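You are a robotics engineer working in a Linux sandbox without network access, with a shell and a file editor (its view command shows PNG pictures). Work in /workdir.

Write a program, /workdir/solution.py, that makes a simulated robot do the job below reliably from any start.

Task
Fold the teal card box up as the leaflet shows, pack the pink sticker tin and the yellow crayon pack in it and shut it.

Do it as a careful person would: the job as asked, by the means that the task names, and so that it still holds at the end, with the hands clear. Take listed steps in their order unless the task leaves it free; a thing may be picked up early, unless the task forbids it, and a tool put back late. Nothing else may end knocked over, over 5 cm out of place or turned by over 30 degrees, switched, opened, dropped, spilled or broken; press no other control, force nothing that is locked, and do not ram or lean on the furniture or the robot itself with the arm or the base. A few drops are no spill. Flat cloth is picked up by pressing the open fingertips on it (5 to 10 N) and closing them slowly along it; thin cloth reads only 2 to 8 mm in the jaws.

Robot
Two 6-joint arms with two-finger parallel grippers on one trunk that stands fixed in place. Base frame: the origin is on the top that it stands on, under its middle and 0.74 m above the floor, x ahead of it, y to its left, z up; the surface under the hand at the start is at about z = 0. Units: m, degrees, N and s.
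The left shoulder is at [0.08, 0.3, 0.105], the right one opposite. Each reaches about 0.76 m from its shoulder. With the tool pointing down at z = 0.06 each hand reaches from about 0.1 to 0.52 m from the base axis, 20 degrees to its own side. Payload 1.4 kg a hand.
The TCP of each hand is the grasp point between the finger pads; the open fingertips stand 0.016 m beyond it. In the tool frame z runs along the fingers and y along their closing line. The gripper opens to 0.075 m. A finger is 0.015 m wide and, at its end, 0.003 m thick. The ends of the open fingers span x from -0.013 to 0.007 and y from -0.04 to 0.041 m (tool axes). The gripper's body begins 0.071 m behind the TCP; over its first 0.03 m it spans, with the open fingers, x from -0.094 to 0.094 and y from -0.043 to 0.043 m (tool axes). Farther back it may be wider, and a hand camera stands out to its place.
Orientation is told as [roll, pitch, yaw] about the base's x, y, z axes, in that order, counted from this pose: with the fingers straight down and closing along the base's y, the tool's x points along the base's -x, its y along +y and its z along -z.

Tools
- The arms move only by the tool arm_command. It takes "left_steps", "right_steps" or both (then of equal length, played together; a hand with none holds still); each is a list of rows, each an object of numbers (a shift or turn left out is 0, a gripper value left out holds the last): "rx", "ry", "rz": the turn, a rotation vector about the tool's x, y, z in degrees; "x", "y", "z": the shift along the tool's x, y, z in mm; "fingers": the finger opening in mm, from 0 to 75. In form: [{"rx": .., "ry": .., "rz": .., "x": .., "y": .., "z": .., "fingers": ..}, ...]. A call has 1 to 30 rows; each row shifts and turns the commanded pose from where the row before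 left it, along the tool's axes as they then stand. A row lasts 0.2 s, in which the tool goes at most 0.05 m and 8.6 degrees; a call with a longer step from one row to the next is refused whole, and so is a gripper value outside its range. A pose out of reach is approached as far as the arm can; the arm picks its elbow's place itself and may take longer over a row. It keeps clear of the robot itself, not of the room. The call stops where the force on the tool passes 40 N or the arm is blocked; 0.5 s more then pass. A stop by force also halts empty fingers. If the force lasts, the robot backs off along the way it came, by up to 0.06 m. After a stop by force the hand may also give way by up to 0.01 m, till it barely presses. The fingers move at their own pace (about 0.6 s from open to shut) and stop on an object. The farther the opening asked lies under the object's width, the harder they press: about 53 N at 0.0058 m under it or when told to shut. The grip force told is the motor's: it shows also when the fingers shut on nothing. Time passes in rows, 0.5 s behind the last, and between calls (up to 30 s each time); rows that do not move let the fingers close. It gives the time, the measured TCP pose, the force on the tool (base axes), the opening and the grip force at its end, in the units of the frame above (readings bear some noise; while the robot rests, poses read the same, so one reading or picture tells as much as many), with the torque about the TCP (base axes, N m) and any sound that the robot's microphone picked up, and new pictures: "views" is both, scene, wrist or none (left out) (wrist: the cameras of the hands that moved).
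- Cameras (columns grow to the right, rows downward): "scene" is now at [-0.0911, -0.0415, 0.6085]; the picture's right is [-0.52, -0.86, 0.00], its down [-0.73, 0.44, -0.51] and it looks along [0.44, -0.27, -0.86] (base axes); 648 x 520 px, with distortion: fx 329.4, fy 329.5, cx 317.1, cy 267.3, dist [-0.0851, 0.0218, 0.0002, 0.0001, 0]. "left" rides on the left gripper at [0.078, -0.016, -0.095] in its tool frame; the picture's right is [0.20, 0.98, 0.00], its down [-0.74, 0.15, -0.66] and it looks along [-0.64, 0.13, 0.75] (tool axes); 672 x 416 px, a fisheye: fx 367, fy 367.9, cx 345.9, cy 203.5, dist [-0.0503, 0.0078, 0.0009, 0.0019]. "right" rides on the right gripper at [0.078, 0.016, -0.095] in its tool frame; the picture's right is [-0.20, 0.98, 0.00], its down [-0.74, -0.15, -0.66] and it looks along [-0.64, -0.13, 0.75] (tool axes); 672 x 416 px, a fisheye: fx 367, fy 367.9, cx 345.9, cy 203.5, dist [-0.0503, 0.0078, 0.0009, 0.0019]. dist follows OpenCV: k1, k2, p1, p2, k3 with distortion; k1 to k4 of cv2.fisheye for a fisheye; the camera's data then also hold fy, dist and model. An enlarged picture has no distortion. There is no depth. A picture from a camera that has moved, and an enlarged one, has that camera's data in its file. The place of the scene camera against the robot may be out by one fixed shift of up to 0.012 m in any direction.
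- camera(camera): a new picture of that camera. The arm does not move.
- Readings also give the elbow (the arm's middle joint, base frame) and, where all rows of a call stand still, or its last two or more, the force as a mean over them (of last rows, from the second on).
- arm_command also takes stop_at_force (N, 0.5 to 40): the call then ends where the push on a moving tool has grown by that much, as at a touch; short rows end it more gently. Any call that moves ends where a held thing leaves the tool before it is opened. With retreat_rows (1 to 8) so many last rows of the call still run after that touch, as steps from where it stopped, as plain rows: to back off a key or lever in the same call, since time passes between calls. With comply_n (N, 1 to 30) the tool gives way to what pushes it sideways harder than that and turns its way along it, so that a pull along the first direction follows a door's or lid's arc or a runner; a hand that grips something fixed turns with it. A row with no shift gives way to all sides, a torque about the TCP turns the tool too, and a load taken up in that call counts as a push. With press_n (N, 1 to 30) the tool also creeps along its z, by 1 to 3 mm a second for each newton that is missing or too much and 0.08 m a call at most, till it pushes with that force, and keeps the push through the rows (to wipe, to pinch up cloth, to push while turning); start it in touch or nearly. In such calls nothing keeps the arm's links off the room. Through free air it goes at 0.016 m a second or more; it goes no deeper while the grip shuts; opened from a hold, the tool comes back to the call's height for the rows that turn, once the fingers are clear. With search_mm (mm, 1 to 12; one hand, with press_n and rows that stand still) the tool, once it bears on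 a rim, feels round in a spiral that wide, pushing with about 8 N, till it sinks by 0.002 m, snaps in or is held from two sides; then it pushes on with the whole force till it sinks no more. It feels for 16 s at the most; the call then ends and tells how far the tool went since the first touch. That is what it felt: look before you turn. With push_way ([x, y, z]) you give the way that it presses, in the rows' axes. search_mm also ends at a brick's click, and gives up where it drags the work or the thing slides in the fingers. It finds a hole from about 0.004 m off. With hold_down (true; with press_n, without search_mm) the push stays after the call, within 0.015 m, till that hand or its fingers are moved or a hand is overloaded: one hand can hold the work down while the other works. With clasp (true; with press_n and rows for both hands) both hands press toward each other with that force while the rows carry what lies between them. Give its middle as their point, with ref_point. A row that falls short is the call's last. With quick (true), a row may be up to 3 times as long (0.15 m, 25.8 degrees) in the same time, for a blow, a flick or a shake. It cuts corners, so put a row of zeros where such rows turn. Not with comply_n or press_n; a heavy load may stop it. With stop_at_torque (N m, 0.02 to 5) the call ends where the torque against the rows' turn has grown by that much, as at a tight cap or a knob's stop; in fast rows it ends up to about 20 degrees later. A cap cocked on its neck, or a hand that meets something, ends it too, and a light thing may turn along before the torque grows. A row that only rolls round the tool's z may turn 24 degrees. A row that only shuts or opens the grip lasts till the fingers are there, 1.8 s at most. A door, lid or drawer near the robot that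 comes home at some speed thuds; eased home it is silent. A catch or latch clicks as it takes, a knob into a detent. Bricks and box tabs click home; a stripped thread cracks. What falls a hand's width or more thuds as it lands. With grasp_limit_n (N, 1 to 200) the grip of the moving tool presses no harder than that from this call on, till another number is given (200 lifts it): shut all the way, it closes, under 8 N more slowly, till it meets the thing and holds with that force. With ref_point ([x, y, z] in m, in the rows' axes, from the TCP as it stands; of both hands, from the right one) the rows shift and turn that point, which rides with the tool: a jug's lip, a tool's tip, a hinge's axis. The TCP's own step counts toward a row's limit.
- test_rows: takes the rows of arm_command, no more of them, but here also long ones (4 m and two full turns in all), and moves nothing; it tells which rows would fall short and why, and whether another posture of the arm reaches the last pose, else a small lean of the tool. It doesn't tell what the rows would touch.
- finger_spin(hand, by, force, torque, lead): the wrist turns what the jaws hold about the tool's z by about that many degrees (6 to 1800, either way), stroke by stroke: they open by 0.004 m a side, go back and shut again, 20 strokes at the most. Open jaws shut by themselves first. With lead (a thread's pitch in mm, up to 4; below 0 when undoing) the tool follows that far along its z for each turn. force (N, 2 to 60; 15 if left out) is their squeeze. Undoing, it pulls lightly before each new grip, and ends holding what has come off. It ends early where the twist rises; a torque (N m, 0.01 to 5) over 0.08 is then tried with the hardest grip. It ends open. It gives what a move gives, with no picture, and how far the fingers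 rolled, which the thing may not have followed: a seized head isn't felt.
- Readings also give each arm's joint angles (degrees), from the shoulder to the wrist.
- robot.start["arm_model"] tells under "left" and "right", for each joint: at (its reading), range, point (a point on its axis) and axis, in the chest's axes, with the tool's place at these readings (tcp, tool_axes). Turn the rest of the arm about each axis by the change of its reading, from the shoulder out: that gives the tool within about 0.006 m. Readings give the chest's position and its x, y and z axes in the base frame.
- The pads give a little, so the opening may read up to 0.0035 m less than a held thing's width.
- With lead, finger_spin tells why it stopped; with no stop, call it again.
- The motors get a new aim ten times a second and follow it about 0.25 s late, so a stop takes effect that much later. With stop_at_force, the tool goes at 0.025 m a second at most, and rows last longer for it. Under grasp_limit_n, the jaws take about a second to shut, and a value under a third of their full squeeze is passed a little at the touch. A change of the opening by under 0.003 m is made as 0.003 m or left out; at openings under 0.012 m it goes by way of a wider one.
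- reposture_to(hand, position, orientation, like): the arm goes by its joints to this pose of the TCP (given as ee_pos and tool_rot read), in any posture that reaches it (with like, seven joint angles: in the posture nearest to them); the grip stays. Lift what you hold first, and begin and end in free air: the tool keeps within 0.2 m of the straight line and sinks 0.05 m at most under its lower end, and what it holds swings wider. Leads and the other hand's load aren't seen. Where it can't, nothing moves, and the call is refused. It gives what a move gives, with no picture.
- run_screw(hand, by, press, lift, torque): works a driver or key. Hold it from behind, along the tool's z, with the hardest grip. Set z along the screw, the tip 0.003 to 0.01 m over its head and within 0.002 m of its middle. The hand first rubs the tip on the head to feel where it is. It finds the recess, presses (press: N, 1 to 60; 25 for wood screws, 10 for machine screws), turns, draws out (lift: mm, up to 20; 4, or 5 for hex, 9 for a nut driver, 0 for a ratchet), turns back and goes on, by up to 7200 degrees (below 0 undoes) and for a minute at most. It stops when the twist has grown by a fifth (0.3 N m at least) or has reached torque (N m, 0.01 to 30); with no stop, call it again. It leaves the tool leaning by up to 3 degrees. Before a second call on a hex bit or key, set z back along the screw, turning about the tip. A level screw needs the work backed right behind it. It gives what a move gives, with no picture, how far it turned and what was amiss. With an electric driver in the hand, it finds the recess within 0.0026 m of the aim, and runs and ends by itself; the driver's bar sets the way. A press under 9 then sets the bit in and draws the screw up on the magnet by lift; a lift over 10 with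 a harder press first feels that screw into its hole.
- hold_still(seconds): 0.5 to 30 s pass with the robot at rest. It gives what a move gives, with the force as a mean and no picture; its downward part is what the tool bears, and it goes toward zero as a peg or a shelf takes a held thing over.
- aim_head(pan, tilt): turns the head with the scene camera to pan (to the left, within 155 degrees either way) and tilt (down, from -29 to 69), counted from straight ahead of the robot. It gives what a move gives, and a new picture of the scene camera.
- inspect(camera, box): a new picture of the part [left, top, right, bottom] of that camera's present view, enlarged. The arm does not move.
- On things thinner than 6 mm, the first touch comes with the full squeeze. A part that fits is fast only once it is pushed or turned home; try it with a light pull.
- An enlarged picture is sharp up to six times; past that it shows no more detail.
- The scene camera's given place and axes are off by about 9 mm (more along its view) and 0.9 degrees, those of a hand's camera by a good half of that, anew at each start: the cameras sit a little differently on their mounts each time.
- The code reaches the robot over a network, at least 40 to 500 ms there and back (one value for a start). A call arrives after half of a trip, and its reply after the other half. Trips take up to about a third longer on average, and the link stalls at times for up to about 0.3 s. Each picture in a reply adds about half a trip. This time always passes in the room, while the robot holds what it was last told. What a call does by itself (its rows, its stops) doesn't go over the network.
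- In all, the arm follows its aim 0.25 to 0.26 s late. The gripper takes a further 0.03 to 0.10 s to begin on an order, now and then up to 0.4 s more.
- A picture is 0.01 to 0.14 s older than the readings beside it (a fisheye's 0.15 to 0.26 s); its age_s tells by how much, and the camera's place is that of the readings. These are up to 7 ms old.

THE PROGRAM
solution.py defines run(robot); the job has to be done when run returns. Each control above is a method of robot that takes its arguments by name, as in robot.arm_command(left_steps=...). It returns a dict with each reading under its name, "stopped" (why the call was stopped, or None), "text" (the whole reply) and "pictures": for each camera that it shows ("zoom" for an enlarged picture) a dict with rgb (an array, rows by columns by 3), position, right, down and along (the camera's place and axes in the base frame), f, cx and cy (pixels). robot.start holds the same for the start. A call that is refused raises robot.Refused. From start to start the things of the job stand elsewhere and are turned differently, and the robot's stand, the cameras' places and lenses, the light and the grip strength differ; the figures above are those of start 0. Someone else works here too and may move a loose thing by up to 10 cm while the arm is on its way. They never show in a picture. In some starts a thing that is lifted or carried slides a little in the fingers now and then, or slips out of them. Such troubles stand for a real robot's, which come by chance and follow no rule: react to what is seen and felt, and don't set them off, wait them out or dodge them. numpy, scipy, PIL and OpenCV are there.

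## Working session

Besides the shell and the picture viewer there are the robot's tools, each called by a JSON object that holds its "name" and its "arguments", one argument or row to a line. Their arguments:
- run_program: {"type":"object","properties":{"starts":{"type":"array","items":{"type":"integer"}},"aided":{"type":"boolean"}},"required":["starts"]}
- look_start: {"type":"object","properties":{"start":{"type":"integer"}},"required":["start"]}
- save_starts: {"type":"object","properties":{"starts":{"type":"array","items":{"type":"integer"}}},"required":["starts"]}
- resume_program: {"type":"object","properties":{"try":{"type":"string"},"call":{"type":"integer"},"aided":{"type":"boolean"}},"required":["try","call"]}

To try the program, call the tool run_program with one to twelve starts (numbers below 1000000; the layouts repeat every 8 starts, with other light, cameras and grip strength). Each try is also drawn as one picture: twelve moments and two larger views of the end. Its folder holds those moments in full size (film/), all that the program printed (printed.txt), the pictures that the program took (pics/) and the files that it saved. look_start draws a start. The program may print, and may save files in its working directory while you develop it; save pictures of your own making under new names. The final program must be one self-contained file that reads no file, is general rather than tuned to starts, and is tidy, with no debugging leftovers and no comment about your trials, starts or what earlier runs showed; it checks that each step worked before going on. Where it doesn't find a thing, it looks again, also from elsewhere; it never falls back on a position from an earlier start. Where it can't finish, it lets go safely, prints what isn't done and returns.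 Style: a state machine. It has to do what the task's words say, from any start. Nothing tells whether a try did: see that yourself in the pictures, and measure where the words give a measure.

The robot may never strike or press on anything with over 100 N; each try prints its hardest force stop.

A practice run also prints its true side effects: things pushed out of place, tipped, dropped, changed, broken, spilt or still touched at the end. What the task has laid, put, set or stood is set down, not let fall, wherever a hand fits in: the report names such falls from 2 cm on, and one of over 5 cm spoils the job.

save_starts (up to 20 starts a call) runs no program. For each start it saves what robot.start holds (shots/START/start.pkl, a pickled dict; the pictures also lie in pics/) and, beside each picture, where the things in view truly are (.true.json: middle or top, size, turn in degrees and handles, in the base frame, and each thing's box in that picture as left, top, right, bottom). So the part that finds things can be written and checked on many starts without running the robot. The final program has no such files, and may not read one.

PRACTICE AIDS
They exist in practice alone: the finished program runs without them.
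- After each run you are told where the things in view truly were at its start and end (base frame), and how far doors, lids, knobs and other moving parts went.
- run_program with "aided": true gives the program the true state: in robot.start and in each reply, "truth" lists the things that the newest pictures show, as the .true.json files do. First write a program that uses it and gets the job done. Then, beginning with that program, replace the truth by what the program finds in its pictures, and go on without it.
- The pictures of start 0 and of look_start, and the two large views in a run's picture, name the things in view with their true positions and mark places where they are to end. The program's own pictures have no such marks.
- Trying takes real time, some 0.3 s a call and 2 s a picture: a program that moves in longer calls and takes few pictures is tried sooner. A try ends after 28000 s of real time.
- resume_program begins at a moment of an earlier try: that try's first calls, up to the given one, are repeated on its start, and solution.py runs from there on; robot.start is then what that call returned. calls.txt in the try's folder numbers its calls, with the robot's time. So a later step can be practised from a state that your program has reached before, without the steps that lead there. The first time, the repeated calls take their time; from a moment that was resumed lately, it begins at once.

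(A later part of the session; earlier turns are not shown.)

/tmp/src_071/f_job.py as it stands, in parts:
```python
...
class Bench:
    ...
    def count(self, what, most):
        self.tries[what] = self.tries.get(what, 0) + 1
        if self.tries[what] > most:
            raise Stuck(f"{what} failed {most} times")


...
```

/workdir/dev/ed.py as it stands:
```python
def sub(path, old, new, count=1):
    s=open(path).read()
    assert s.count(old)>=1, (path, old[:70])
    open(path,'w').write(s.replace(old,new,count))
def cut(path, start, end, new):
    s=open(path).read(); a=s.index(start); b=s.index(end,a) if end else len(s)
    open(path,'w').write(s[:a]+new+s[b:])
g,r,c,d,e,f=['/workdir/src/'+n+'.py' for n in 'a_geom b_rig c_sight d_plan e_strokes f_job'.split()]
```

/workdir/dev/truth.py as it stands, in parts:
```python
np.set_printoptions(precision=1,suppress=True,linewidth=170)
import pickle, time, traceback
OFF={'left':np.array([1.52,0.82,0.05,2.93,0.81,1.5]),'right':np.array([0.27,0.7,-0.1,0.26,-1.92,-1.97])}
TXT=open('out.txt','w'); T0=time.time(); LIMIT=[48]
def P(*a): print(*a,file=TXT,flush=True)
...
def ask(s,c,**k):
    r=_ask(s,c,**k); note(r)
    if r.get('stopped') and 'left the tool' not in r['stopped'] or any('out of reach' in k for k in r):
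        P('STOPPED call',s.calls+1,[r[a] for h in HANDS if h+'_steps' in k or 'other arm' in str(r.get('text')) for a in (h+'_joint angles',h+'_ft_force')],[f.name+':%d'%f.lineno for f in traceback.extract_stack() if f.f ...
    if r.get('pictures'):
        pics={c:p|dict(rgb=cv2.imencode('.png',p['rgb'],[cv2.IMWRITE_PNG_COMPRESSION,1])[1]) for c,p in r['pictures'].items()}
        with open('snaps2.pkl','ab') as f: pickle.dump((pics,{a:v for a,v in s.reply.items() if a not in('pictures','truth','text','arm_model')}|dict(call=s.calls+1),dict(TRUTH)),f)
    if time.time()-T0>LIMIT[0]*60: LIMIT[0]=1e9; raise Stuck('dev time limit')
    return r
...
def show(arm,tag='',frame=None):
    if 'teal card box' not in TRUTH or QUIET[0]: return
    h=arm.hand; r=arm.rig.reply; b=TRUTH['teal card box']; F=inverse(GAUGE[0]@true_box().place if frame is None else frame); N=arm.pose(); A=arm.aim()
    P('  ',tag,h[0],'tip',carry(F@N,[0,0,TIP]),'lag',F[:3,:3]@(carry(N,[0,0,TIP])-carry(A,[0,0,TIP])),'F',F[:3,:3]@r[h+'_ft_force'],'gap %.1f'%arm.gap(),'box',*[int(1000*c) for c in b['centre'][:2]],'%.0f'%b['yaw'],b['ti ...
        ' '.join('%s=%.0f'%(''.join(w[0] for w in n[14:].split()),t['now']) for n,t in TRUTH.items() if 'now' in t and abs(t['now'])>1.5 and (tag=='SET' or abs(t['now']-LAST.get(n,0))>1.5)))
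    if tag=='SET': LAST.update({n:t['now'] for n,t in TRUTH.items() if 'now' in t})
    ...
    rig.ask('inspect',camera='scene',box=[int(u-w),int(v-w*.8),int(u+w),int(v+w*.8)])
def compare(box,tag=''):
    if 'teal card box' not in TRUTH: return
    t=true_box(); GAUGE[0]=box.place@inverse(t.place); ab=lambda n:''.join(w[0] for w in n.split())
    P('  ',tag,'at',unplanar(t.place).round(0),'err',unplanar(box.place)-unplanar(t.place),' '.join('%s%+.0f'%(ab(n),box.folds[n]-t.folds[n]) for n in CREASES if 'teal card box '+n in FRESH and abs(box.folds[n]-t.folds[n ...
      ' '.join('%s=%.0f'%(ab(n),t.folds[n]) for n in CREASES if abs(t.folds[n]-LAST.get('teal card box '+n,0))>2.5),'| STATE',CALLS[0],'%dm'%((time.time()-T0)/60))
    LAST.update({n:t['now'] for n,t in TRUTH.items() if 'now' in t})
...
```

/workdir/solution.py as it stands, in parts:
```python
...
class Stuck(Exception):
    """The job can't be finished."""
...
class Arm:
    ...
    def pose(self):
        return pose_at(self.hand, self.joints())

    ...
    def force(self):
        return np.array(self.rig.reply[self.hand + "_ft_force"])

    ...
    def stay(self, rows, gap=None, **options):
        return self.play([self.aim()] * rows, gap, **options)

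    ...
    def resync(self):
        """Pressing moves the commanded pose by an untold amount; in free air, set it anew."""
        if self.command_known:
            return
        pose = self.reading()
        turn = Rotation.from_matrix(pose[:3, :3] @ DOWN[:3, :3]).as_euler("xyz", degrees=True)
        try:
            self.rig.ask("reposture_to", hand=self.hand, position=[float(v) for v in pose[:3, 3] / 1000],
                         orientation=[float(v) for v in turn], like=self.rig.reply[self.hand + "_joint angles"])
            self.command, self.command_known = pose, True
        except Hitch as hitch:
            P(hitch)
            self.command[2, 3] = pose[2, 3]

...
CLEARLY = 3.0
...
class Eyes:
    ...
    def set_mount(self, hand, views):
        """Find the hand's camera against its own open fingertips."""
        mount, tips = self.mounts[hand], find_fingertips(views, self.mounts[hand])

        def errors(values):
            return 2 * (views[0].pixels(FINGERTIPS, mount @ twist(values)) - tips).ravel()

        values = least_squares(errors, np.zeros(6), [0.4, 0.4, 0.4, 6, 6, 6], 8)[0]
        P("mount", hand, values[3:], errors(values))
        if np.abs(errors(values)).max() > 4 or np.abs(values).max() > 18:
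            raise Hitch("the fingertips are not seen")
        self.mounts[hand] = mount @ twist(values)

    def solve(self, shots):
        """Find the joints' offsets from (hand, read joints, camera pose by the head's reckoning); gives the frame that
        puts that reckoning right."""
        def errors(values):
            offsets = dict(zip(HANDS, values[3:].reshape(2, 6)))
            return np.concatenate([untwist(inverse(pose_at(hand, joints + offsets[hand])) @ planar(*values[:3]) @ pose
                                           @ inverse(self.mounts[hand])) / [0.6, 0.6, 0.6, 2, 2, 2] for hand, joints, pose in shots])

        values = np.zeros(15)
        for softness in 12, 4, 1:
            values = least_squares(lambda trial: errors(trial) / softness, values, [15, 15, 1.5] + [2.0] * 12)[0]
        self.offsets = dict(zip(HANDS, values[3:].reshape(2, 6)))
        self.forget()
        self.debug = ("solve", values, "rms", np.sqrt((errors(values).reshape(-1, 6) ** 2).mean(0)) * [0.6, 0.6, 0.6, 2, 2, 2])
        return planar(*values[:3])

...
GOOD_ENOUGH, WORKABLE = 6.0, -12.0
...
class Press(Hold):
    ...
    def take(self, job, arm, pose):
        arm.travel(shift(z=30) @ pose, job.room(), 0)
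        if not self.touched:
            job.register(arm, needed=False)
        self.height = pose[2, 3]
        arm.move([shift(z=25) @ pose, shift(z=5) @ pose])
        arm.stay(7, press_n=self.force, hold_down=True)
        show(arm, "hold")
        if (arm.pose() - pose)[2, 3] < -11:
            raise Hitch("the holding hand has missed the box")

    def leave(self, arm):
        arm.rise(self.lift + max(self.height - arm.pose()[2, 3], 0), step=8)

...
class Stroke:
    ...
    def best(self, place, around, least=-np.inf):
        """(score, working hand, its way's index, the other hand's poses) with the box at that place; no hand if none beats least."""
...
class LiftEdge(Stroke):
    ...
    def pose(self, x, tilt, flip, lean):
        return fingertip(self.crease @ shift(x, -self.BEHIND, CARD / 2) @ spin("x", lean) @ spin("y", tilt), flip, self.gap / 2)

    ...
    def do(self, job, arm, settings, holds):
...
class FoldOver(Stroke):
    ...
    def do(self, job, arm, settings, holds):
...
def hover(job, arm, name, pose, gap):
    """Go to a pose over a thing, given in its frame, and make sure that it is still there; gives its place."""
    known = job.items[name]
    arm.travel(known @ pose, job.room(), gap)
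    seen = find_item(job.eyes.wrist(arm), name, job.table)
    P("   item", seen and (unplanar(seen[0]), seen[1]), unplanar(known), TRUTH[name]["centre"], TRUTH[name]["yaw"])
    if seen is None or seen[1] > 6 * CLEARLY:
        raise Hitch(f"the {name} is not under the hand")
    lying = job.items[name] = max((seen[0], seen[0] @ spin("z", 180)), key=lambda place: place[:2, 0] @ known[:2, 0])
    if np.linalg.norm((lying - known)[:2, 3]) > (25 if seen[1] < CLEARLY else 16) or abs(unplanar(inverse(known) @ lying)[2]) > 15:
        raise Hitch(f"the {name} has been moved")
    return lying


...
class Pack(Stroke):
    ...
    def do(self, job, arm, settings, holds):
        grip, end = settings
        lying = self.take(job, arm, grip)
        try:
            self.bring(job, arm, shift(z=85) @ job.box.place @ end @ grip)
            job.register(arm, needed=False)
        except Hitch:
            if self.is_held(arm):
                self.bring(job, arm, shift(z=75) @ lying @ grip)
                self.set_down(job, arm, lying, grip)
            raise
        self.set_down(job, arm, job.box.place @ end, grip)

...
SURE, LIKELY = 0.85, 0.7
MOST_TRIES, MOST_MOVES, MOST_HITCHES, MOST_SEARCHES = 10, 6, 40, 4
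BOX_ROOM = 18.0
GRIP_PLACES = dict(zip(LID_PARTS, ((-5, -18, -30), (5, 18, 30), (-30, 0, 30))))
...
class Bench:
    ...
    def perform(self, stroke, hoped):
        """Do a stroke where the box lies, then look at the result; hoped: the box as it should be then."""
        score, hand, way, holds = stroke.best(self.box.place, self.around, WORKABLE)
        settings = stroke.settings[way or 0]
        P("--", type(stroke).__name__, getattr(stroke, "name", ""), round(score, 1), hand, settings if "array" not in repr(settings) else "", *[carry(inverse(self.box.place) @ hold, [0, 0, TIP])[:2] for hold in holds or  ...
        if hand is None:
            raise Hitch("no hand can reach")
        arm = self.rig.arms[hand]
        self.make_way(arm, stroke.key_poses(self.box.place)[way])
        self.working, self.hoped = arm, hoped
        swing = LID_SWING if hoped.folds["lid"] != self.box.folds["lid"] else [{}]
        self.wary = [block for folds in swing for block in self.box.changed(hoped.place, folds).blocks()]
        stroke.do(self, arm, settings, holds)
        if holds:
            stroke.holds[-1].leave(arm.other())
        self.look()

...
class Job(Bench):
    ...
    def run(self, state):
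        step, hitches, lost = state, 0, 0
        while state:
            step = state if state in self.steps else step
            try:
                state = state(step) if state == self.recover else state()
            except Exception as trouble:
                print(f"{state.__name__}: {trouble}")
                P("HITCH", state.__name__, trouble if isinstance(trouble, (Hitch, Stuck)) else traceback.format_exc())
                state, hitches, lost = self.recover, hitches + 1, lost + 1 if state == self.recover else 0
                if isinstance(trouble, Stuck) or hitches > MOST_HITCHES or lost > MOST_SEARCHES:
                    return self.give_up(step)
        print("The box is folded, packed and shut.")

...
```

```bash
cd /workdir; PYTHONPATH=dev python3 - <<'EOF'
from ed import *
sub(c,"np.abs(values).max() > 18","np.abs(values).max() > 32")
sub(d,"""        arm.stay(7, press_n=self.force, hold_down=True)
        show(arm, "hold")
        if (arm.pose() - pose)[2, 3] < -11:
""","""        arm.stay(7, press_n=self.force, hold_down=True)
        if arm.force()[2] < 0.72 * self.force:
            show(arm, "soft")
            arm.stay(6, press_n=self.force, hold_down=True)
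        show(arm, "hold")
        if (arm.pose() - pose)[2, 3] < -11:
""")
sub(e,"> (25 if seen[1] < CLEARLY else 16) or","> 28 or")
sub(f,"MOST_TRIES, MOST_MOVES, MOST_HITCHES, MOST_SEARCHES = 10, 6, 40, 4\n","MOST_TRIES, MOST_MOVES, MOST_HITCHES, MOST_SEARCHES, MOST_SECONDS = 10, 6, 40, 4, 4000\n")
sub(f,"""            try:
                state = state(step) if state == self.recover else state()
""","""            try:
                if self.rig.reply["time_s"] > MOST_SECONDS:
                    raise Stuck("it is taking too long")
                state = state(step) if state == self.recover else state()
""")
sub(f,"lost + 1 if state == self.recover else 0","lost + 1 if state in (self.recover, self.get_ready) else 0")
sub(f,"""        settings = stroke.settings[way or 0]
        P("--", type(stroke).__name__, getattr(stroke, "name", ""), round(score, 1), hand, settings if "array" not in repr(settings) else "", *[""",
"""        P("--", type(stroke).__name__, getattr(stroke, "name", ""), round(score, 1), hand, stroke.settings[way or 0] if "array" not in repr(stroke.settings[0]) else "", *[""")
sub(f,"stroke.do(self, arm, settings, holds)","stroke.do(self, arm, stroke.settings[way], holds)")
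sub(r,"""        except Hitch as hitch:
            P(hitch)
""","""        except Hitch:
            P("resync refused")
""")
EOF
sed -i 's/LIMIT=\[48\]/LIMIT=[55]/' dev/truth.py
cat > dev/final.py <<'EOF'
"""Build the final solution.py from src, without the debugging lines."""
import re,sys,subprocess
src=''.join(open('/workdir/src/%s.py'%n).read() for n in 'a_geom b_rig c_sight d_plan e_strokes f_job'.split())
out=[]
for l in src.split('\n'):
    s=l.strip()
    if re.match(r'(P|show|compare|LOOKS\.append)\(',s) or re.match(r'if .*: P\(',s) or s.startswith('self.debug =') or '# P(' in s: continue
    out.append(l)
t='\n'.join(out)
t=t.replace('        score, hand, way, holds = stroke.best(self.box.place, self.around, WORKABLE)','        _, hand, way, holds = stroke.best(self.box.place, self.around, WORKABLE)')
t=open('/workdir/src/head.txt').read()+t
for w in('TRUTH','truth','root_of','traceback','.calls','debug','LOOKS',' P(','show(','compare(','open(','pickle'):
    if w in t: print('LEFT',w,[l for l in t.split('\n') if w in l][:3])
open(sys.argv[1] if len(sys.argv)>1 else '/workdir/solution.py','w').write(t)
compile(t,'solution.py','exec'); print(t.count('\n'),'lines; longest',max(map(len,t.split('\n'))))
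EOF
cat > src/head.txt <<'EOF'
"""Fold the teal card box as its leaflet shows, pack the sticker tin and the crayon pack in it, and shut it.

The job is a state machine (class Job). Each state does one stroke on the box, fits a model of the box with all its
creases to a new picture, and names the next state by what it has seen; so a stroke that has not worked is done again,
in another way. Any hitch leads to the state "recover", which lets go and looks anew.
"""
EOF
python3 dev/final.py /tmp/final.py; python3 -m pyflakes /tmp/final.py 2>&1 | head; sed -n 40,400p src/a_geom.py
```

```text
2512 lines; longest 159
python3.13: No module named pyflakes


def untwist(frame):
    return np.r_[Rotation.from_matrix(frame[:3, :3]).as_rotvec(degrees=True), frame[:3, 3]]


def inverse(frame):
    out = np.eye(4)
    out[:3, :3] = frame[:3, :3].T
    out[:3, 3] = -out[:3, :3] @ frame[:3, 3]
    return out


def carry(frame, points):
    return np.asarray(points, float) @ frame[:3, :3].T + frame[:3, 3]


def planar(x, y, yaw):
    return shift(x, y) @ spin("z", yaw)


def unplanar(frame):
    return np.array([frame[0, 3], frame[1, 3], math.degrees(math.atan2(frame[1, 0], frame[0, 0]))])


def between(a, b, step, turn):
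    """Poses from a (left out) to b, at most step mm and turn degrees apart."""
    change = untwist(inverse(a) @ b)
    count = math.ceil(max(np.linalg.norm(change[3:]) / step, np.linalg.norm(change[:3]) / turn, 0.5) - 1e-6)
    return [a @ twist(change * (i + 1) / count) for i in range(count)]


def unit(vector):
    return vector / (np.linalg.norm(vector, axis=-1, keepdims=True) + 1e-12)


def dot(a, b):
    return (a * b).sum(-1)


def cross(a, b):
    return a[..., [1, 2, 0]] * b[..., [2, 0, 1]] - a[..., [2, 0, 1]] * b[..., [1, 2, 0]]


# ---------------------------------------------------------------- the arms

FOOT = {"left": np.array([60.0, 300.0, 0.0]), "right": np.array([60.0, -300.0, 0.0])}
SHOULDER_OUT, SHOULDER_UP = 20.0, 105.0
UPPER_ARM, FOREARM, WRIST_LINK, ELBOW_BEND = 264.0, 252.2, 73.9, math.radians(13.76)
WRIST_IN_TOOL = np.array([-44.1, 0.0, -166.5])
JOINT_RANGE = np.array([[-148, 148], [-88, 118], [29, 164], [-88, 88], [-78, 78], [-118, 118]], float)
UP = np.array([0.0, 0.0, 1.0])
DOWN = np.diag([-1.0, 1.0, -1.0, 1.0])
TIP = 16.0
WIDE = 75.0


def arm_plane(azimuth):
    c, s = np.cos(azimuth), np.sin(azimuth)
    return np.stack([c, s, 0 * c], -1), np.stack([-s, c, 0 * c], -1)


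def joints_for(hand, pose):
    """Joint angles for one tool pose or a stack of them."""
    x, z = pose[..., :3, 0], pose[..., :3, 2]
    wrist = pose[..., :3, 3] + pose[..., :3, :3] @ WRIST_IN_TOOL - FOOT[hand]
    azimuth = np.arctan2(wrist[..., 1], wrist[..., 0])
    out, side = arm_plane(azimuth)
    pitch = np.arctan2(dot(z, out), z[..., 2]) % (2 * np.pi)
    normal = out * np.cos(pitch)[..., None] - UP * np.sin(pitch)[..., None]
    reach = dot(wrist, out) - SHOULDER_OUT - WRIST_LINK * np.sin(pitch)
    height = wrist[..., 2] - SHOULDER_UP - WRIST_LINK * np.cos(pitch)
    elbow = np.arccos(np.clip((reach ** 2 + height ** 2 - UPPER_ARM ** 2 - FOREARM ** 2) / (2 * UPPER_ARM * FOREARM), -1, 1))
    shoulder = np.arctan2(reach, height) - np.arctan2(FOREARM * np.sin(elbow), UPPER_ARM + FOREARM * np.cos(elbow))
    return np.degrees(np.stack([azimuth, shoulder, elbow + ELBOW_BEND, pitch - shoulder - elbow - ELBOW_BEND,
                                np.arcsin(np.clip(dot(z, side), -1, 1)),
                                np.arctan2(dot(x, cross(z, normal)), dot(x, normal))], -1))


def chain(hand, joints):
    """Tool pose, and for upper arm, forearm and wrist link the root, the direction and the inward normal."""
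    q = np.radians(joints)[..., None]
    out, side = arm_plane(q[..., 0, 0])
    q2, q3, q4, q5, q6 = (q[..., i, :] for i in range(1, 6))
    root, links = FOOT[hand] + out * SHOULDER_OUT + UP * SHOULDER_UP, []
    for length, angle in (UPPER_ARM, q2), (FOREARM, q2 + q3 - ELBOW_BEND), (WRIST_LINK, q2 + q3 + q4):
        along, normal = out * np.sin(angle) + UP * np.cos(angle), out * np.cos(angle) - UP * np.sin(angle)
        links.append(np.stack([root, along, normal], -2))
        root = root + length * along
    z = along * np.cos(q5) + side * np.sin(q5)
    x = normal * np.cos(q6) + cross(z, normal) * np.sin(q6)
    pose = np.zeros(z.shape[:-1] + (4, 4))
    pose[..., :3, :3] = np.stack([x, cross(z, x), z], -1)
    pose[..., :3, 3] = root - pose[..., :3, :3] @ WRIST_IN_TOOL
    pose[..., 3, 3] = 1.0
    return pose, links


def pose_at(hand, joints):
    return chain(hand, joints)[0]


def within_range(hand, joints):
    """These joint angles, or those within their ranges that bring the fingertips nearest to the same pose."""
    low, high = (JOINT_RANGE + [1.3, -1.3]).T
    if ((low <= joints) & (joints <= high)).all():
        return joints
    wanted = inverse(pose_at(hand, joints) @ shift(z=TIP))
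    return optimize.least_squares(lambda angles: untwist(wanted @ pose_at(hand, angles) @ shift(z=TIP)) * [1.5, 1.5, 0.5, 1, 1, 1],
                                  np.clip(joints, low + 0.1, high - 0.1), bounds=(low, high), max_nfev=30).x


def joint_room(joints):
    return np.minimum(joints - JOINT_RANGE[:, 0], JOINT_RANGE[:, 1] - joints).min(-1)


# Balls that cover the robot, the radius last: x, y from the pad, z for a finger; x, y, z for the left hand; along and inward for a link.
FINGER_BALLS = np.array([[0, 2, 11, 5], [-2, 3, 2, 7], [-6, 4, -9, 9], [-18, 5, -14, 8], [-6, 8, -27, 12], [-30, 8, -30, 12],
                         [-8, 13, -48, 15], [-35, 13, -50, 15], [-60, 13, -54, 13]], float)
HAND_BALLS = np.array([[x, y, -78, 17] for x in (-80, -44, -8) for y in (-30, 0, 30)]
                      + [[-44, 0, -105, 32], [-44, 0, -135, 32], [15, -5, -95, 12], [48, -10, -100, 12], [85, -17, -104, 22]], float)
LINK_BALLS = [np.array([[0, 0, 42], [55, 0, 42], [110, 0, 38], [165, 0, 38], [215, 0, 40], [264, 0, 48]], float),
              np.array([[40, -45, 40], [95, -40, 36], [150, -30, 34], [200, -18, 34], [252, 0, 38]], float),
              np.array([[37, -25, 36], [74, 0, 36], [74, -45, 34]], float)]
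FINGER_COUNT = 2 * len(FINGER_BALLS)
HAND_COUNT = FINGER_COUNT + len(HAND_BALLS)
BALL_RADII = np.concatenate([FINGER_BALLS[:, 3], FINGER_BALLS[:, 3], HAND_BALLS[:, 3], *(link[:, 2] for link in LINK_BALLS)])


def hand_balls(poses, gap, camera_side):
    finger = FINGER_BALLS[:, :3] + [0, gap / 2, 0]
    local = np.vstack([finger, finger * [1, -1, 1], HAND_BALLS[:, :3] * np.where(HAND_BALLS[:, :1] > 0, [1, camera_side, 1], 1)])
    return local @ poses[..., :3, :3].swapaxes(-1, -2) + poses[..., None, :3, 3]


def balls(hand, joints, gap):
    """Centres of the balls that cover an arm, for a stack of joint angles."""
    pose, links = chain(hand, joints)
    return np.concatenate([hand_balls(pose, gap, 1 if hand == "left" else -1)]
                          + [link[:, :1] + cover[:, :2] @ link[:, 1:] for link, cover in zip(links, LINK_BALLS)], 1)


def fingertip(frame, flip, offset=0.0):
    """Tool pose with the fingers along the frame's -z, closing along its y, their middle offset along y from its origin."""
    return frame @ shift(0, offset, TIP) @ spin("z", 0 if flip > 0 else 180) @ DOWN


# ---------------------------------------------------------------- the box

# Each panel has a frame on its crease: x along the crease, y out over the panel, z off its inner face.
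# name: (parent, crease middle x, y, direction, outline)
def mirrored(half):
    return half + [(-x, y) for x, y in half[::-1]]


def ear(way):
    return [(way * x, y) for x, y in [(-25.6, 0), (-25.6, 60.4), (17.5, 60.4), (27.7, 40.5), (27.7, 0)]]


def wing(way):
    return [(way * x, y) for x, y in [(-71, 0), (-68.9, 9.5), (-61.9, 19.6), (-50.6, 29.7), (-34.8, 39.8), (-15.4, 49.4),
                                      (49.9, 49.4), (69.4, 0)]]


SIDE = mirrored([(79.5, 0), (79.5, 58.2)])
PANELS = {
    "base": (None, 0, 0, 0, mirrored([(91.5, -81.5), (91.5, 81.5)])),
    "right side": ("base", 91.5, 0, -90, SIDE),
    "left side": ("base", -91.5, 0, 90, SIDE),
    "right front ear": ("right side", 77.9, 28.7, -90, ear(-1)),
    "right back ear": ("right side", -77.9, 28.7, 90, ear(1)),
    "left front ear": ("left side", -77.9, 28.7, 90, ear(1)),
    "left back ear": ("left side", 77.9, 28.7, -90, ear(-1)),
    "front wall": ("base", 0, -81.4, 180, mirrored([(93.3, 0), (93.3, 58)])),
    "wall top": ("front wall", 0, 58, 0, mirrored([(88.7, 0), (88.7, 6.8)])),
    "inner wall": ("wall top", 0, 6.8, 0, mirrored([(88.8, 0), (86, 56.5), (68, 56.5), (66.4, 59.5), (34.6, 59.5), (32.6, 56.5)])),
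    "back wall": ("base", 0, 81.6, 0, mirrored([(92, 0), (92, 58.2)])),
    "lid": ("back wall", 0, 58.2, 0, mirrored([(87.9, 0), (87.9, 153.2)])),
    "right lid wing": ("lid", 87.9, 77, -90, wing(-1)),
    "left lid wing": ("lid", -87.9, 77, 90, wing(1)),
    "lid flap": ("lid", 0, 153.2, 0, mirrored([(82.5, 0), (70.8, 49.6)])),
}
SIDES = ("right side", "left side")
EARS = ("right back ear", "left back ear", "right front ear", "left front ear")
FRONT = ("front wall", "wall top", "inner wall")
HINGES = ("back wall", "lid")
LID_PARTS = ("right lid wing", "left lid wing", "lid flap")
LID_SWING = [dict(zip(HINGES, angles)) for angles in ((0, 0), (20, 20), (37, 16), (45, 35), (51, 54), (70, 45), (88, 37), (88, 58), (88, 76), (89, 91))]
CARD = 3.0
HOME = np.eye(4)
CREASE = {name: shift(x, y) @ spin("z", way) for name, (_, x, y, way, _) in PANELS.items()}
OUTLINE = {name: np.array(panel[4], float) for name, panel in PANELS.items()}
EDGE = {name: outline[:, 1].max() for name, outline in OUTLINE.items()} | {"inner wall": 56.5}


class Box:
    """Where the box lies and how far each crease is folded."""

    def __init__(self, place, folds=None):
        self.place = place
        self.folds = dict.fromkeys(PANELS, 0.0) | (folds or {})

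    def changed(self, place=None, folds=None):
        return Box(self.place if place is None else place, self.folds | (folds or {}))

    def frames(self):
        frames = {None: self.place @ shift(z=CARD / 2)}
        for name, panel in PANELS.items():
            frames[name] = frames[panel[0]] @ CREASE[name] @ spin("x", self.folds[name])
        del frames[None]
        return frames

    def crease(self, name):
        """The panel's frame as it would be with its own crease flat."""
        return self.frames()[name] @ spin("x", -self.folds[name])

    def standing(self):
        return [wall for wall in SIDES if 65 < self.folds[wall] < 110]

    def edge_height(self, name):
        return carry(self.frames()[name], [0, EDGE[name], -CARD / 2])[2]

    def corners(self):
        return {name: carry(frame, np.c_[OUTLINE[name], np.zeros(len(OUTLINE[name]))]) for name, frame in self.frames().items()}

    def blocks(self, skip=(), flat_too=False):
        """The panels that stand up from the table, as (frame, half sizes)."""
        out, corners = [], self.corners()
        for name, frame in self.frames().items():
            if name not in skip and (flat_too or corners[name][:, 2].max() > 6):
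                low, high = OUTLINE[name].min(0), OUTLINE[name].max(0)
                out.append((frame @ shift(*(low + high) / 2), np.r_[(high - low) / 2, CARD / 2]))
        return out


# ---------------------------------------------------------------- keeping clear

MAST_ROOM, MAST_LEAN = 48.0, 0.1
FOOT_PLATE = np.array([48.0, 112.0, 48.0])
IS_LINK = np.arange(len(BALL_RADII)) >= HAND_COUNT
GUARDED_RADII = BALL_RADII + np.r_[np.zeros(HAND_COUNT), 0, 0, 0, 0, 0, 10, 0, 0, 0, 0, 0, 0, 4, 18]
ARM_ROOM = (GUARDED_RADII[:, None] + GUARDED_RADII + np.where(IS_LINK[:, None] | IS_LINK, 24.0, 10.0)).astype(np.float32)


def squares_apart(these, those):
    return np.maximum(dot(these, these)[..., None] + dot(those, those)[..., None, :] - 2 * these @ those.swapaxes(-1, -2), 0)


def from_feet(points):
    """How far the points lie from the blocks that the robot guards round its arms' feet."""
    return np.min([np.linalg.norm(np.maximum(np.abs(points - foot) - FOOT_PLATE, 0), axis=-1) for foot in FOOT.values()], 0)


def arms_apart(mine, theirs):
    """Least distance between each of a stack of one arm's covers and one cover of the other arm."""
    return (np.sqrt(squares_apart(mine, theirs)) - ARM_ROOM).min((1, 2, 3))


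class Room:
    """What an arm keeps clear of: blocks (frame, half sizes), the table, the robot's body and the other arm.

    barred: (hand, joint angles) that an arm has failed to get to.
    """

    def __init__(self, blocks, offsets, other=None, barred=()):
        self.blocks, self.offsets, self.other, self.barred = blocks, offsets, other, barred
        self.frames = np.array([inverse(frame)[:3] for frame, _ in blocks], np.float32).reshape(-1, 3, 4).transpose(1, 2, 0)
        self.halves = np.array([half for _, half in blocks], np.float32).reshape(-1, 3).T

    def including(self, blocks, other=None):
        return Room(self.blocks + blocks, self.offsets, other, self.barred)

    def reluctance(self, hand, joints):
        """A cost for each list of joint angles that comes near barred ones."""
        return sum(np.maximum(10 - np.abs(joints - barred).max(-1).min(-1) / 4, 0) for whose, barred in self.barred if whose == hand)

    def distances(self, points):
        """From each point to each block."""
        flat = points.reshape(-1, 3).astype(np.float32)
        outside = [np.abs(flat @ row[:3] + row[3]) - half for row, half in zip(self.frames, self.halves)]
        distances = np.sqrt(sum(np.maximum(part, 0) ** 2 for part in outside)) + np.minimum(functools.reduce(np.maximum, outside), 0)
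        return distances.reshape(*points.shape[:-1], len(self.blocks))

    def distance(self, points):
        return self.distances(points).min(-1, initial=np.inf)

    def covers(self, hand, joints, gap):
        """For each row of joint angles, the arm's balls as they lie and as the robot, which guards itself, reads them."""
        joints = np.atleast_2d(joints)
        return np.stack([balls(hand, joints, gap), balls(hand, joints - self.offsets[hand], gap)], 1)

    def joint_room(self, hand, joints):
        return np.minimum(joint_room(joints) + 1, joint_room(joints - self.offsets[hand]))

    def clearances(self, hand, joints, gap, touching=False):
        """For each row of joint angles, the least distance from each thing; with touching, the fingers may meet the table."""
        covers = self.covers(hand, joints, gap)
        true, read = covers[:, 0], covers[:, 1]
        height = true[..., 2] + np.where(np.arange(len(BALL_RADII)) < FINGER_COUNT, 100.0 * touching, 0.0)
        body, grip = np.hypot(read[..., 0] + MAST_LEAN * read[..., 2], read[..., 1]) - MAST_ROOM, read[:, :HAND_COUNT]
        own = np.sqrt(squares_apart(read[:, HAND_COUNT:HAND_COUNT + 5], grip).min(1)) - 66
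        body[:, :HAND_COUNT] = np.min([body[:, :HAND_COUNT], own, from_feet(grip)], 0)
        return np.column_stack([(np.dstack([self.distances(true), height, body]) - BALL_RADII[:, None]).min(1), 4 * self.joint_room(hand, joints)]
                               + ([] if self.other is None else [arms_apart(covers, self.other)]))

    def clearance(self, hand, joints, gap, touching=False):
        return self.clearances(hand, joints, gap, touching).min(1)


def joint_line(a, b, step=2.5):
    return np.linspace(a, b, int(np.abs((b - a) * [1.3, 1.3, 1, 0.7, 0.7, 0.5]).max() / step) + 2)


def find_way(room, hand, start, goal, gap, want):
    """Joint angles that lead from start to goal clear of the room, or None."""
    ends = np.array([start, goal])
    at_ends = np.minimum(room.clearances(hand, ends, gap) - 1.5, want)

    def free(a, b):
        line = joint_line(a, b)
        away = np.abs(line[:, None] - ends).max(-1)[..., None]
        return ((room.clearances(hand, line, gap) >= np.minimum(want, (at_ends + 0.6 * np.maximum(away - 2, 0)).min(1))).all()
                and np.abs(joints_for(hand, pose_at(hand, line)) - line).max() < 1)

    def shortened(way):
        out, i = [way[0]], 0
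        while i < len(way) - 1:
            i = next((j for j in range(len(way) - 1, i + 1, -1) if free(way[i], way[j])), i + 1)
            out.append(way[i])
        return out

    if free(start, goal):
        return [start, goal]
    for rise in (40, 80, 140):
        lifted = np.clip(joints_for(hand, shift(z=rise) @ pose_at(hand, ends)), JOINT_RANGE[:, 0] + 7, JOINT_RANGE[:, 1] - 7)
        way = [start, *lifted, goal]
        if all(free(a, b) for a, b in zip(way, way[1:])):
            return shortened(way)
    sides = np.array([shift(*way) for way in itertools.product((-45, 0, 45), (-45, 0, 45), (0, 45))])
    trees = [[[end]] + [[end, near] for near in joints_for(hand, sides @ pose_at(hand, end)) if free(end, near)] for end in ends]
    low = np.maximum(ends.min(0) - [35, 45, 45, 60, 50, 40], JOINT_RANGE[:, 0] + 4)
    high = np.minimum(ends.max(0) + [35, 15, 30, 30, 50, 40], JOINT_RANGE[:, 1] - 4)
    for turn in range(1200):
        mine, theirs = trees[turn % 2], trees[1 - turn % 2]
        target = CHANCE.uniform(low, high)
        branch = min(mine, key=lambda way: np.linalg.norm(way[-1] - target))
        target = branch[-1] + unit(target - branch[-1]) * CHANCE.uniform(8, 45)
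        if free(branch[-1], target):
            mine.append(branch + [target])
            nearest = min(theirs, key=lambda way: np.linalg.norm(way[-1] - target))
            if free(target, nearest[-1]):
                way = mine[-1] + nearest[::-1]
                return shortened(way if turn % 2 == 0 else way[::-1])
    return None
```

```bash
cd /workdir; rm -rf bak/src_100; cp -r src bak/src_100; python3 dev/final.py; cp solution.py bak/solution_100.py; python3 - <<'EOF'
import ast,builtins,sys
t=open('/workdir/solution.py').read(); tree=ast.parse(t)
defined=set(dir(builtins))
for n in ast.walk(tree):
    if isinstance(n,(ast.FunctionDef,ast.ClassDef)): defined.add(n.name)
    elif isinstance(n,ast.Name) and isinstance(n.ctx,ast.Store): defined.add(n.id)
    elif isinstance(n,ast.arg): defined.add(n.arg)
    elif isinstance(n,(ast.Import,ast.ImportFrom)): defined|={(a.asname or a.name) for a in n.names}
    elif isinstance(n,ast.ExceptHandler) and n.name: defined.add(n.name)
used={n.id for n in ast.walk(tree) if isinstance(n,ast.Name) and isinstance(n.ctx,ast.Load)}
print('undefined',used-defined)
attrs={n.attr for n in ast.walk(tree) if isinstance(n,ast.Attribute) and isinstance(n.ctx,ast.Load)}
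print('unused defs',[n.name for n in ast.walk(tree) if isinstance(n,(ast.FunctionDef,ast.ClassDef)) and n.name not in used|attrs])
print('unused names',{n.id for n in ast.walk(tree) if isinstance(n,ast.Name) and isinstance(n.ctx,ast.Store)}-used-attrs)
print('unused attrs',{n.attr for n in ast.walk(tree) if isinstance(n,ast.Attribute) and isinstance(n.ctx,ast.Store)}-attrs)
EOF
```

```text
2512 lines; longest 159
undefined set()
unused defs []
unused names {'_'}
unused attrs {'doubts'}
```

{"name": "run_program", "arguments": {
  "starts": [88,89,90,91,92,93,94,95,100,101,102,103]
}}

```text
start 88: the program ran to its end; ended at 1683 s after 598 calls; force stops 0; side effects: none; picture: runs/100_start88/film.png
truly, at the start (base frame, m): teal card box middle [0.156, -0.147, 0.002], turned 5.0 degrees; pink sticker tin middle [0.079, -0.51, 0.009], turned -1.0 degrees; teal card box inside top [0.156, -0.145, 0.003], turned 5.0 degrees; yellow crayon pack middle [0.233, -0.492, 0.008], turned -22.0 degrees; teal card box inner wall middle [0.172, -0.321, 0.002], turned to -0.0 degrees (shut 90.0, open 0.0); teal card box wall top middle [0.169, -0.289, 0.002], turned to -0.0 degrees (shut 90.0, open 0.0); teal card box right lid wing middle [0.244, 0.082, 0.002], turned to 0.0 degrees (shut 90.0, open 0.0); teal card box front wall middle [0.166, -0.257, 0.002], turned to -0.0 degrees (shut 90.0, open 0.0); teal card box lid flap middle [0.126, 0.169, 0.002], turned to 0.0 degrees (shut 90.0, open 0.0); teal card box left front ear middle [0.046, -0.265, 0.002], turned to -0.0 degrees (shut 90.0, open 0.0); teal card box right front ear middle [0.286, -0.243, 0.002], turned to -0.0 degrees (shut 90.0, open 0.0); teal card box lid middle [0.136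, 0.069, 0.002], turned to 0.0 degrees (shut 90.0, open 0.0); teal card box right back ear middle [0.266, -0.028, 0.002], turned to 0.0 degrees (shut 90.0, open 0.0); teal card box left side middle [0.036, -0.158, 0.002], turned to 0.0 degrees (shut 90.0, open 0.0); teal card box back wall middle [0.145, -0.036, 0.002], turned to -0.0 degrees (shut 90.0, open 0.0); teal card box right side middle [0.276, -0.135, 0.002], turned to -0.0 degrees (shut 90.0, open 0.0)
truly, at the end (base frame, m): teal card box middle [0.267, -0.014, 0.002], turned -23.0 degrees; card box leaflet middle [0.471, -0.211, 0.133], turned -108.0 degrees; teal card box wall top middle [0.236, -0.087, 0.06], turned to 88.6 degrees (shut 90.0, open 0.0); teal card box left back ear middle [0.241, 0.082, 0.031], turned to 89.5 degrees (shut 90.0, open 0.0); teal card box front wall middle [0.235, -0.09, 0.031], turned to 89.5 degrees (shut 90.0, open 0.0); teal card box inner wall middle [0.238, -0.083, 0.031], turned to 90.6 degrees (shut 90.0, open 0.0); teal card box lid flap middle [0.239, -0.079, 0.036], turned to 87.9 degrees (shut 90.0, open 0.0); teal card box back wall middle [0.3, 0.062, 0.031], turned to 87.8 degrees (shut 90.0, open 0.0); teal card box left front ear middle [0.179, -0.062, 0.031], turned to 89.6 degrees (shut 90.0, open 0.0); teal card box right side middle [0.351, -0.05, 0.031], turned to 89.6 degrees (shut 90.0, open 0.0); teal card box right lid wing middle [0.348, -0.045, 0.038], turned to 91.3 degrees (shut 90.0, open 0.0); teal card box right back ear middle [0.355, 0.033, 0.031], turned to 89.5 degrees (shut 90.0, open 0.0); teal card box left lid wing middle [0.19, 0.022, 0.038], turned to 94.7 degrees (shut 90.0, open 0.0); teal card box lid middle [0.27, -0.008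, 0.06], turned to 91.8 degrees (shut 90.0, open 0.0); teal card box left side middle [0.183, 0.022, 0.031], turned to 90.0 degrees (shut 90.0, open 0.0)
truly, parts that move: teal card box inner wall turns from 90 (shut) to 0 (open) degrees: -0 at the start, -0 to 132.4 on the way, 90.6 at the end; teal card box wall top turns from 90 (shut) to 0 (open) degrees: -0 at the start, -0.8 to 92.2 on the way, 88.6 at the end; teal card box right lid wing turns from 90 (shut) to 0 (open) degrees: 0 at the start, 0 to 172 on the way, 91.3 at the end; teal card box front wall turns from 90 (shut) to 0 (open) degrees: -0 at the start, -0.4 to 90.6 on the way, 89.5 at the end; teal card box lid flap turns from 90 (shut) to 0 (open) degrees: 0 at the start, 0 to 114.4 on the way, 87.9 at the end; teal card box left front ear turns from 90 (shut) to 0 (open) degrees: -0 at the start, -78.9 to 161.9 on the way, 89.6 at the end; teal card box right front ear turns from 90 (shut) to 0 (open) degrees: -0 at the start, -74.6 to 162.2 on the way, 89.6 at the end; teal card box lid turns from 90 (shut) to 0 (open) degrees: 0 at the start, -2.3 to 91.8 on the way, 91.8 at the end
The box is folded, packed and shut.

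start 89: the program ran to its end; ended at 2152 s after 823 calls; force stops 1, the hardest at 40 N; side effects: none; picture: runs/100_start89/film.png
truly, at the start (base frame, m): teal card box middle [0.189, 0.108, 0.002], turned 38.0 degrees; pink sticker tin middle [0.04, -0.155, 0.009], turned -18.0 degrees; teal card box inside top [0.188, 0.11, 0.003], turned 38.0 degrees; yellow crayon pack middle [0.303, -0.127, 0.008], turned 34.0 degrees; card box leaflet middle [0.497, 0.256, 0.133], turned -96.0 degrees; teal card box right side middle [0.284, 0.183, 0.002], turned to -0.0 degrees (shut 90.0, open 0.0); teal card box right back ear middle [0.217, 0.267, 0.002], turned to 0.0 degrees (shut 90.0, open 0.0); teal card box right front ear middle [0.35, 0.098, 0.002], turned to -0.0 degrees (shut 90.0, open 0.0); teal card box right lid wing middle [0.139, 0.349, 0.002], turned to 0.0 degrees (shut 90.0, open 0.0); teal card box inner wall middle [0.297, -0.029, 0.002], turned to -0.0 degrees (shut 90.0, open 0.0); teal card box back wall middle [0.12, 0.195, 0.002], turned to -0.0 degrees (shut 90.0, open 0.0); teal card box front wall middle [0.257, 0.021, 0.002], turned to -0.0 degrees (shut 90.0, open 0.0); teal card box wall top middle [0.277, -0.004, 0.002], turned to -0.0 degrees (shut 90.0, open 0.0); teal card box left front ear middle [0.161, -0.051, 0.002], turned to -0.0 degrees (shut 90.0, open 0.0); teal card box lid middle [0.055, 0.278, 0.002], turned to -0.0 degrees (shut 90.0, open 0.0); teal card box left side middle [0.094, 0.034, 0.002], turned to 0.0 degrees (shut 90.0, open 0.0)
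truly, at the end (base frame, m): teal card box middle [0.289, -0.115, 0.002], turned 2.0 degrees; teal card box inside top [0.289, -0.114, 0.003], turned 2.0 degrees; teal card box wall top middle [0.292, -0.194, 0.059], turned to 91.4 degrees (shut 90.0, open 0.0); teal card box front wall middle [0.292, -0.197, 0.031], turned to 89.5 degrees (shut 90.0, open 0.0); teal card box left front ear middle [0.23, -0.196, 0.031], turned to 89.6 degrees (shut 90.0, open 0.0); teal card box inner wall middle [0.292, -0.19, 0.031], turned to 87.9 degrees (shut 90.0, open 0.0); teal card box lid flap middle [0.292, -0.186, 0.034], turned to 87.2 degrees (shut 90.0, open 0.0); card box leaflet middle [0.498, 0.256, 0.133], turned -96.0 degrees; teal card box lid middle [0.289, -0.108, 0.059], turned to 92.6 degrees (shut 90.0, open 0.0); teal card box left lid wing middle [0.204, -0.115, 0.037], turned to 94.6 degrees (shut 90.0, open 0.0); teal card box left side middle [0.197, -0.119, 0.031], turned to 89.5 degrees (shut 90.0, open 0.0); teal card box right lid wing middle [0.371, -0.108, 0.037], turned to 101.0 degrees (shut 90.0, open 0.0); teal card box right side middle [0.38, -0.112, 0.031], turned to 89.7 degrees (shut 90.0, open 0.0); teal card box left back ear middle [0.223, -0.04, 0.031], turned to 89.7 degrees (shut 90.0, open 0.0); teal card box back wall middle [0.285, -0.033, 0.031], turned to 87.9 degrees (shut 90.0, open 0.0); teal card box right back ear middle [0.348, -0.034, 0.031], turned to 89.5 degrees (shut 90.0, open 0.0)
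truly, parts that move: teal card box right side turns from 90 (shut) to 0 (open) degrees: -0 at the start, -0 to 161.3 on the way, 89.7 at the end; teal card box right back ear turns from 90 (shut) to 0 (open) degrees: 0 at the start, -78.4 to 172 on the way, 89.5 at the end; teal card box right front ear turns from 90 (shut) to 0 (open) degrees: -0 at the start, -78.5 to 155.7 on the way, 89.6 at the end; teal card box right lid wing turns from 90 (shut) to 0 (open) degrees: 0 at the start, 0 to 172 on the way, 101 at the end; teal card box inner wall turns from 90 (shut) to 0 (open) degrees: -0 at the start, -0 to 125.7 on the way, 87.9 at the end; teal card box back wall turns from 90 (shut) to 0 (open) degrees: -0 at the start, -1.2 to 90.5 on the way, 87.9 at the end; teal card box front wall turns from 90 (shut) to 0 (open) degrees: -0 at the start, -0.2 to 90.6 on the way, 89.5 at the end; teal card box wall top turns from 90 (shut) to 0 (open) degrees: -0 at the start, -0.6 to 94.1 on the way, 91.4 at the end
fold_sides: left arm: stopped in row 9 (left hand): the force on the tool passed its limit at 40 N (the readings are from after the stop); the commanded pose is now the measured one
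The box is folded, packed and shut.

start 90: the program ran to its end; ended at 2432 s after 861 calls; force stops 0; side effects: none; picture: runs/100_start90/film.png
truly, at the start (base frame, m): teal card box middle [0.165, 0.125, 0.002], turned 12.0 degrees; pink sticker tin middle [0.037, -0.107, 0.009], turned 11.0 degrees; teal card box inside top [0.165, 0.127, 0.003], turned 12.0 degrees; yellow crayon pack middle [0.219, -0.141, 0.008], turned 6.0 degrees; teal card box right back ear middle [0.261, 0.256, 0.002], turned to 0.0 degrees (shut 90.0, open 0.0); card box leaflet middle [0.459, 0.308, 0.133], turned -76.0 degrees; teal card box right lid wing middle [0.227, 0.363, 0.002], turned to 0.0 degrees (shut 90.0, open 0.0); teal card box right side middle [0.283, 0.15, 0.002], turned to -0.0 degrees (shut 90.0, open 0.0); teal card box back wall middle [0.142, 0.234, 0.002], turned to -0.0 degrees (shut 90.0, open 0.0); teal card box lid middle [0.12, 0.337, 0.002], turned to 0.0 degrees (shut 90.0, open 0.0); teal card box lid flap middle [0.1, 0.436, 0.002], turned to 0.0 degrees (shut 90.0, open 0.0); teal card box right front ear middle [0.305, 0.045, 0.002], turned to -0.0 degrees (shut 90.0, open 0.0); teal card box left lid wing middle [0.013, 0.318, 0.002], turned to 0.0 degrees (shut 90.0, open 0.0); teal card box left back ear middle [0.025, 0.206, 0.002], turned to 0.0 degrees (shut 90.0, open 0.0); teal card box front wall middle [0.188, 0.017, 0.002], turned to -0.0 degrees (shut 90.0, open 0.0); teal card box inner wall middle [0.202, -0.046, 0.002], turned to -0.0 degrees (shut 90.0, open 0.0)
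truly, at the end (base frame, m): teal card box middle [0.33, -0.104, 0.002], turned 1.0 degrees; teal card box inside top [0.33, -0.102, 0.003], turned 1.0 degrees; card box leaflet middle [0.463, 0.309, 0.133], turned -76.0 degrees; teal card box wall top middle [0.332, -0.182, 0.06], turned to 79.6 degrees (shut 90.0, open 0.0); teal card box left front ear middle [0.269, -0.183, 0.031], turned to 89.6 degrees (shut 90.0, open 0.0); teal card box front wall middle [0.332, -0.185, 0.031], turned to 89.6 degrees (shut 90.0, open 0.0); teal card box inner wall middle [0.332, -0.178, 0.032], turned to 99.5 degrees (shut 90.0, open 0.0); teal card box lid flap middle [0.332, -0.174, 0.032], turned to 86.8 degrees (shut 90.0, open 0.0); teal card box lid middle [0.33, -0.097, 0.058], turned to 93.1 degrees (shut 90.0, open 0.0); teal card box left lid wing middle [0.245, -0.101, 0.036], turned to 94.2 degrees (shut 90.0, open 0.0); teal card box left side middle [0.239, -0.105, 0.031], turned to 89.6 degrees (shut 90.0, open 0.0); teal card box right lid wing middle [0.413, -0.098, 0.036], turned to 101.7 degrees (shut 90.0, open 0.0); teal card box right side middle [0.422, -0.102, 0.031], turned to 90.3 degrees (shut 90.0, open 0.0); teal card box left back ear middle [0.267, -0.027, 0.031], turned to 90.5 degrees (shut 90.0, open 0.0); teal card box back wall middle [0.329, -0.021, 0.031], turned to 88.0 degrees (shut 90.0, open 0.0); teal card box right back ear middle [0.391, -0.025, 0.03], turned to 90.4 degrees (shut 90.0, open 0.0)
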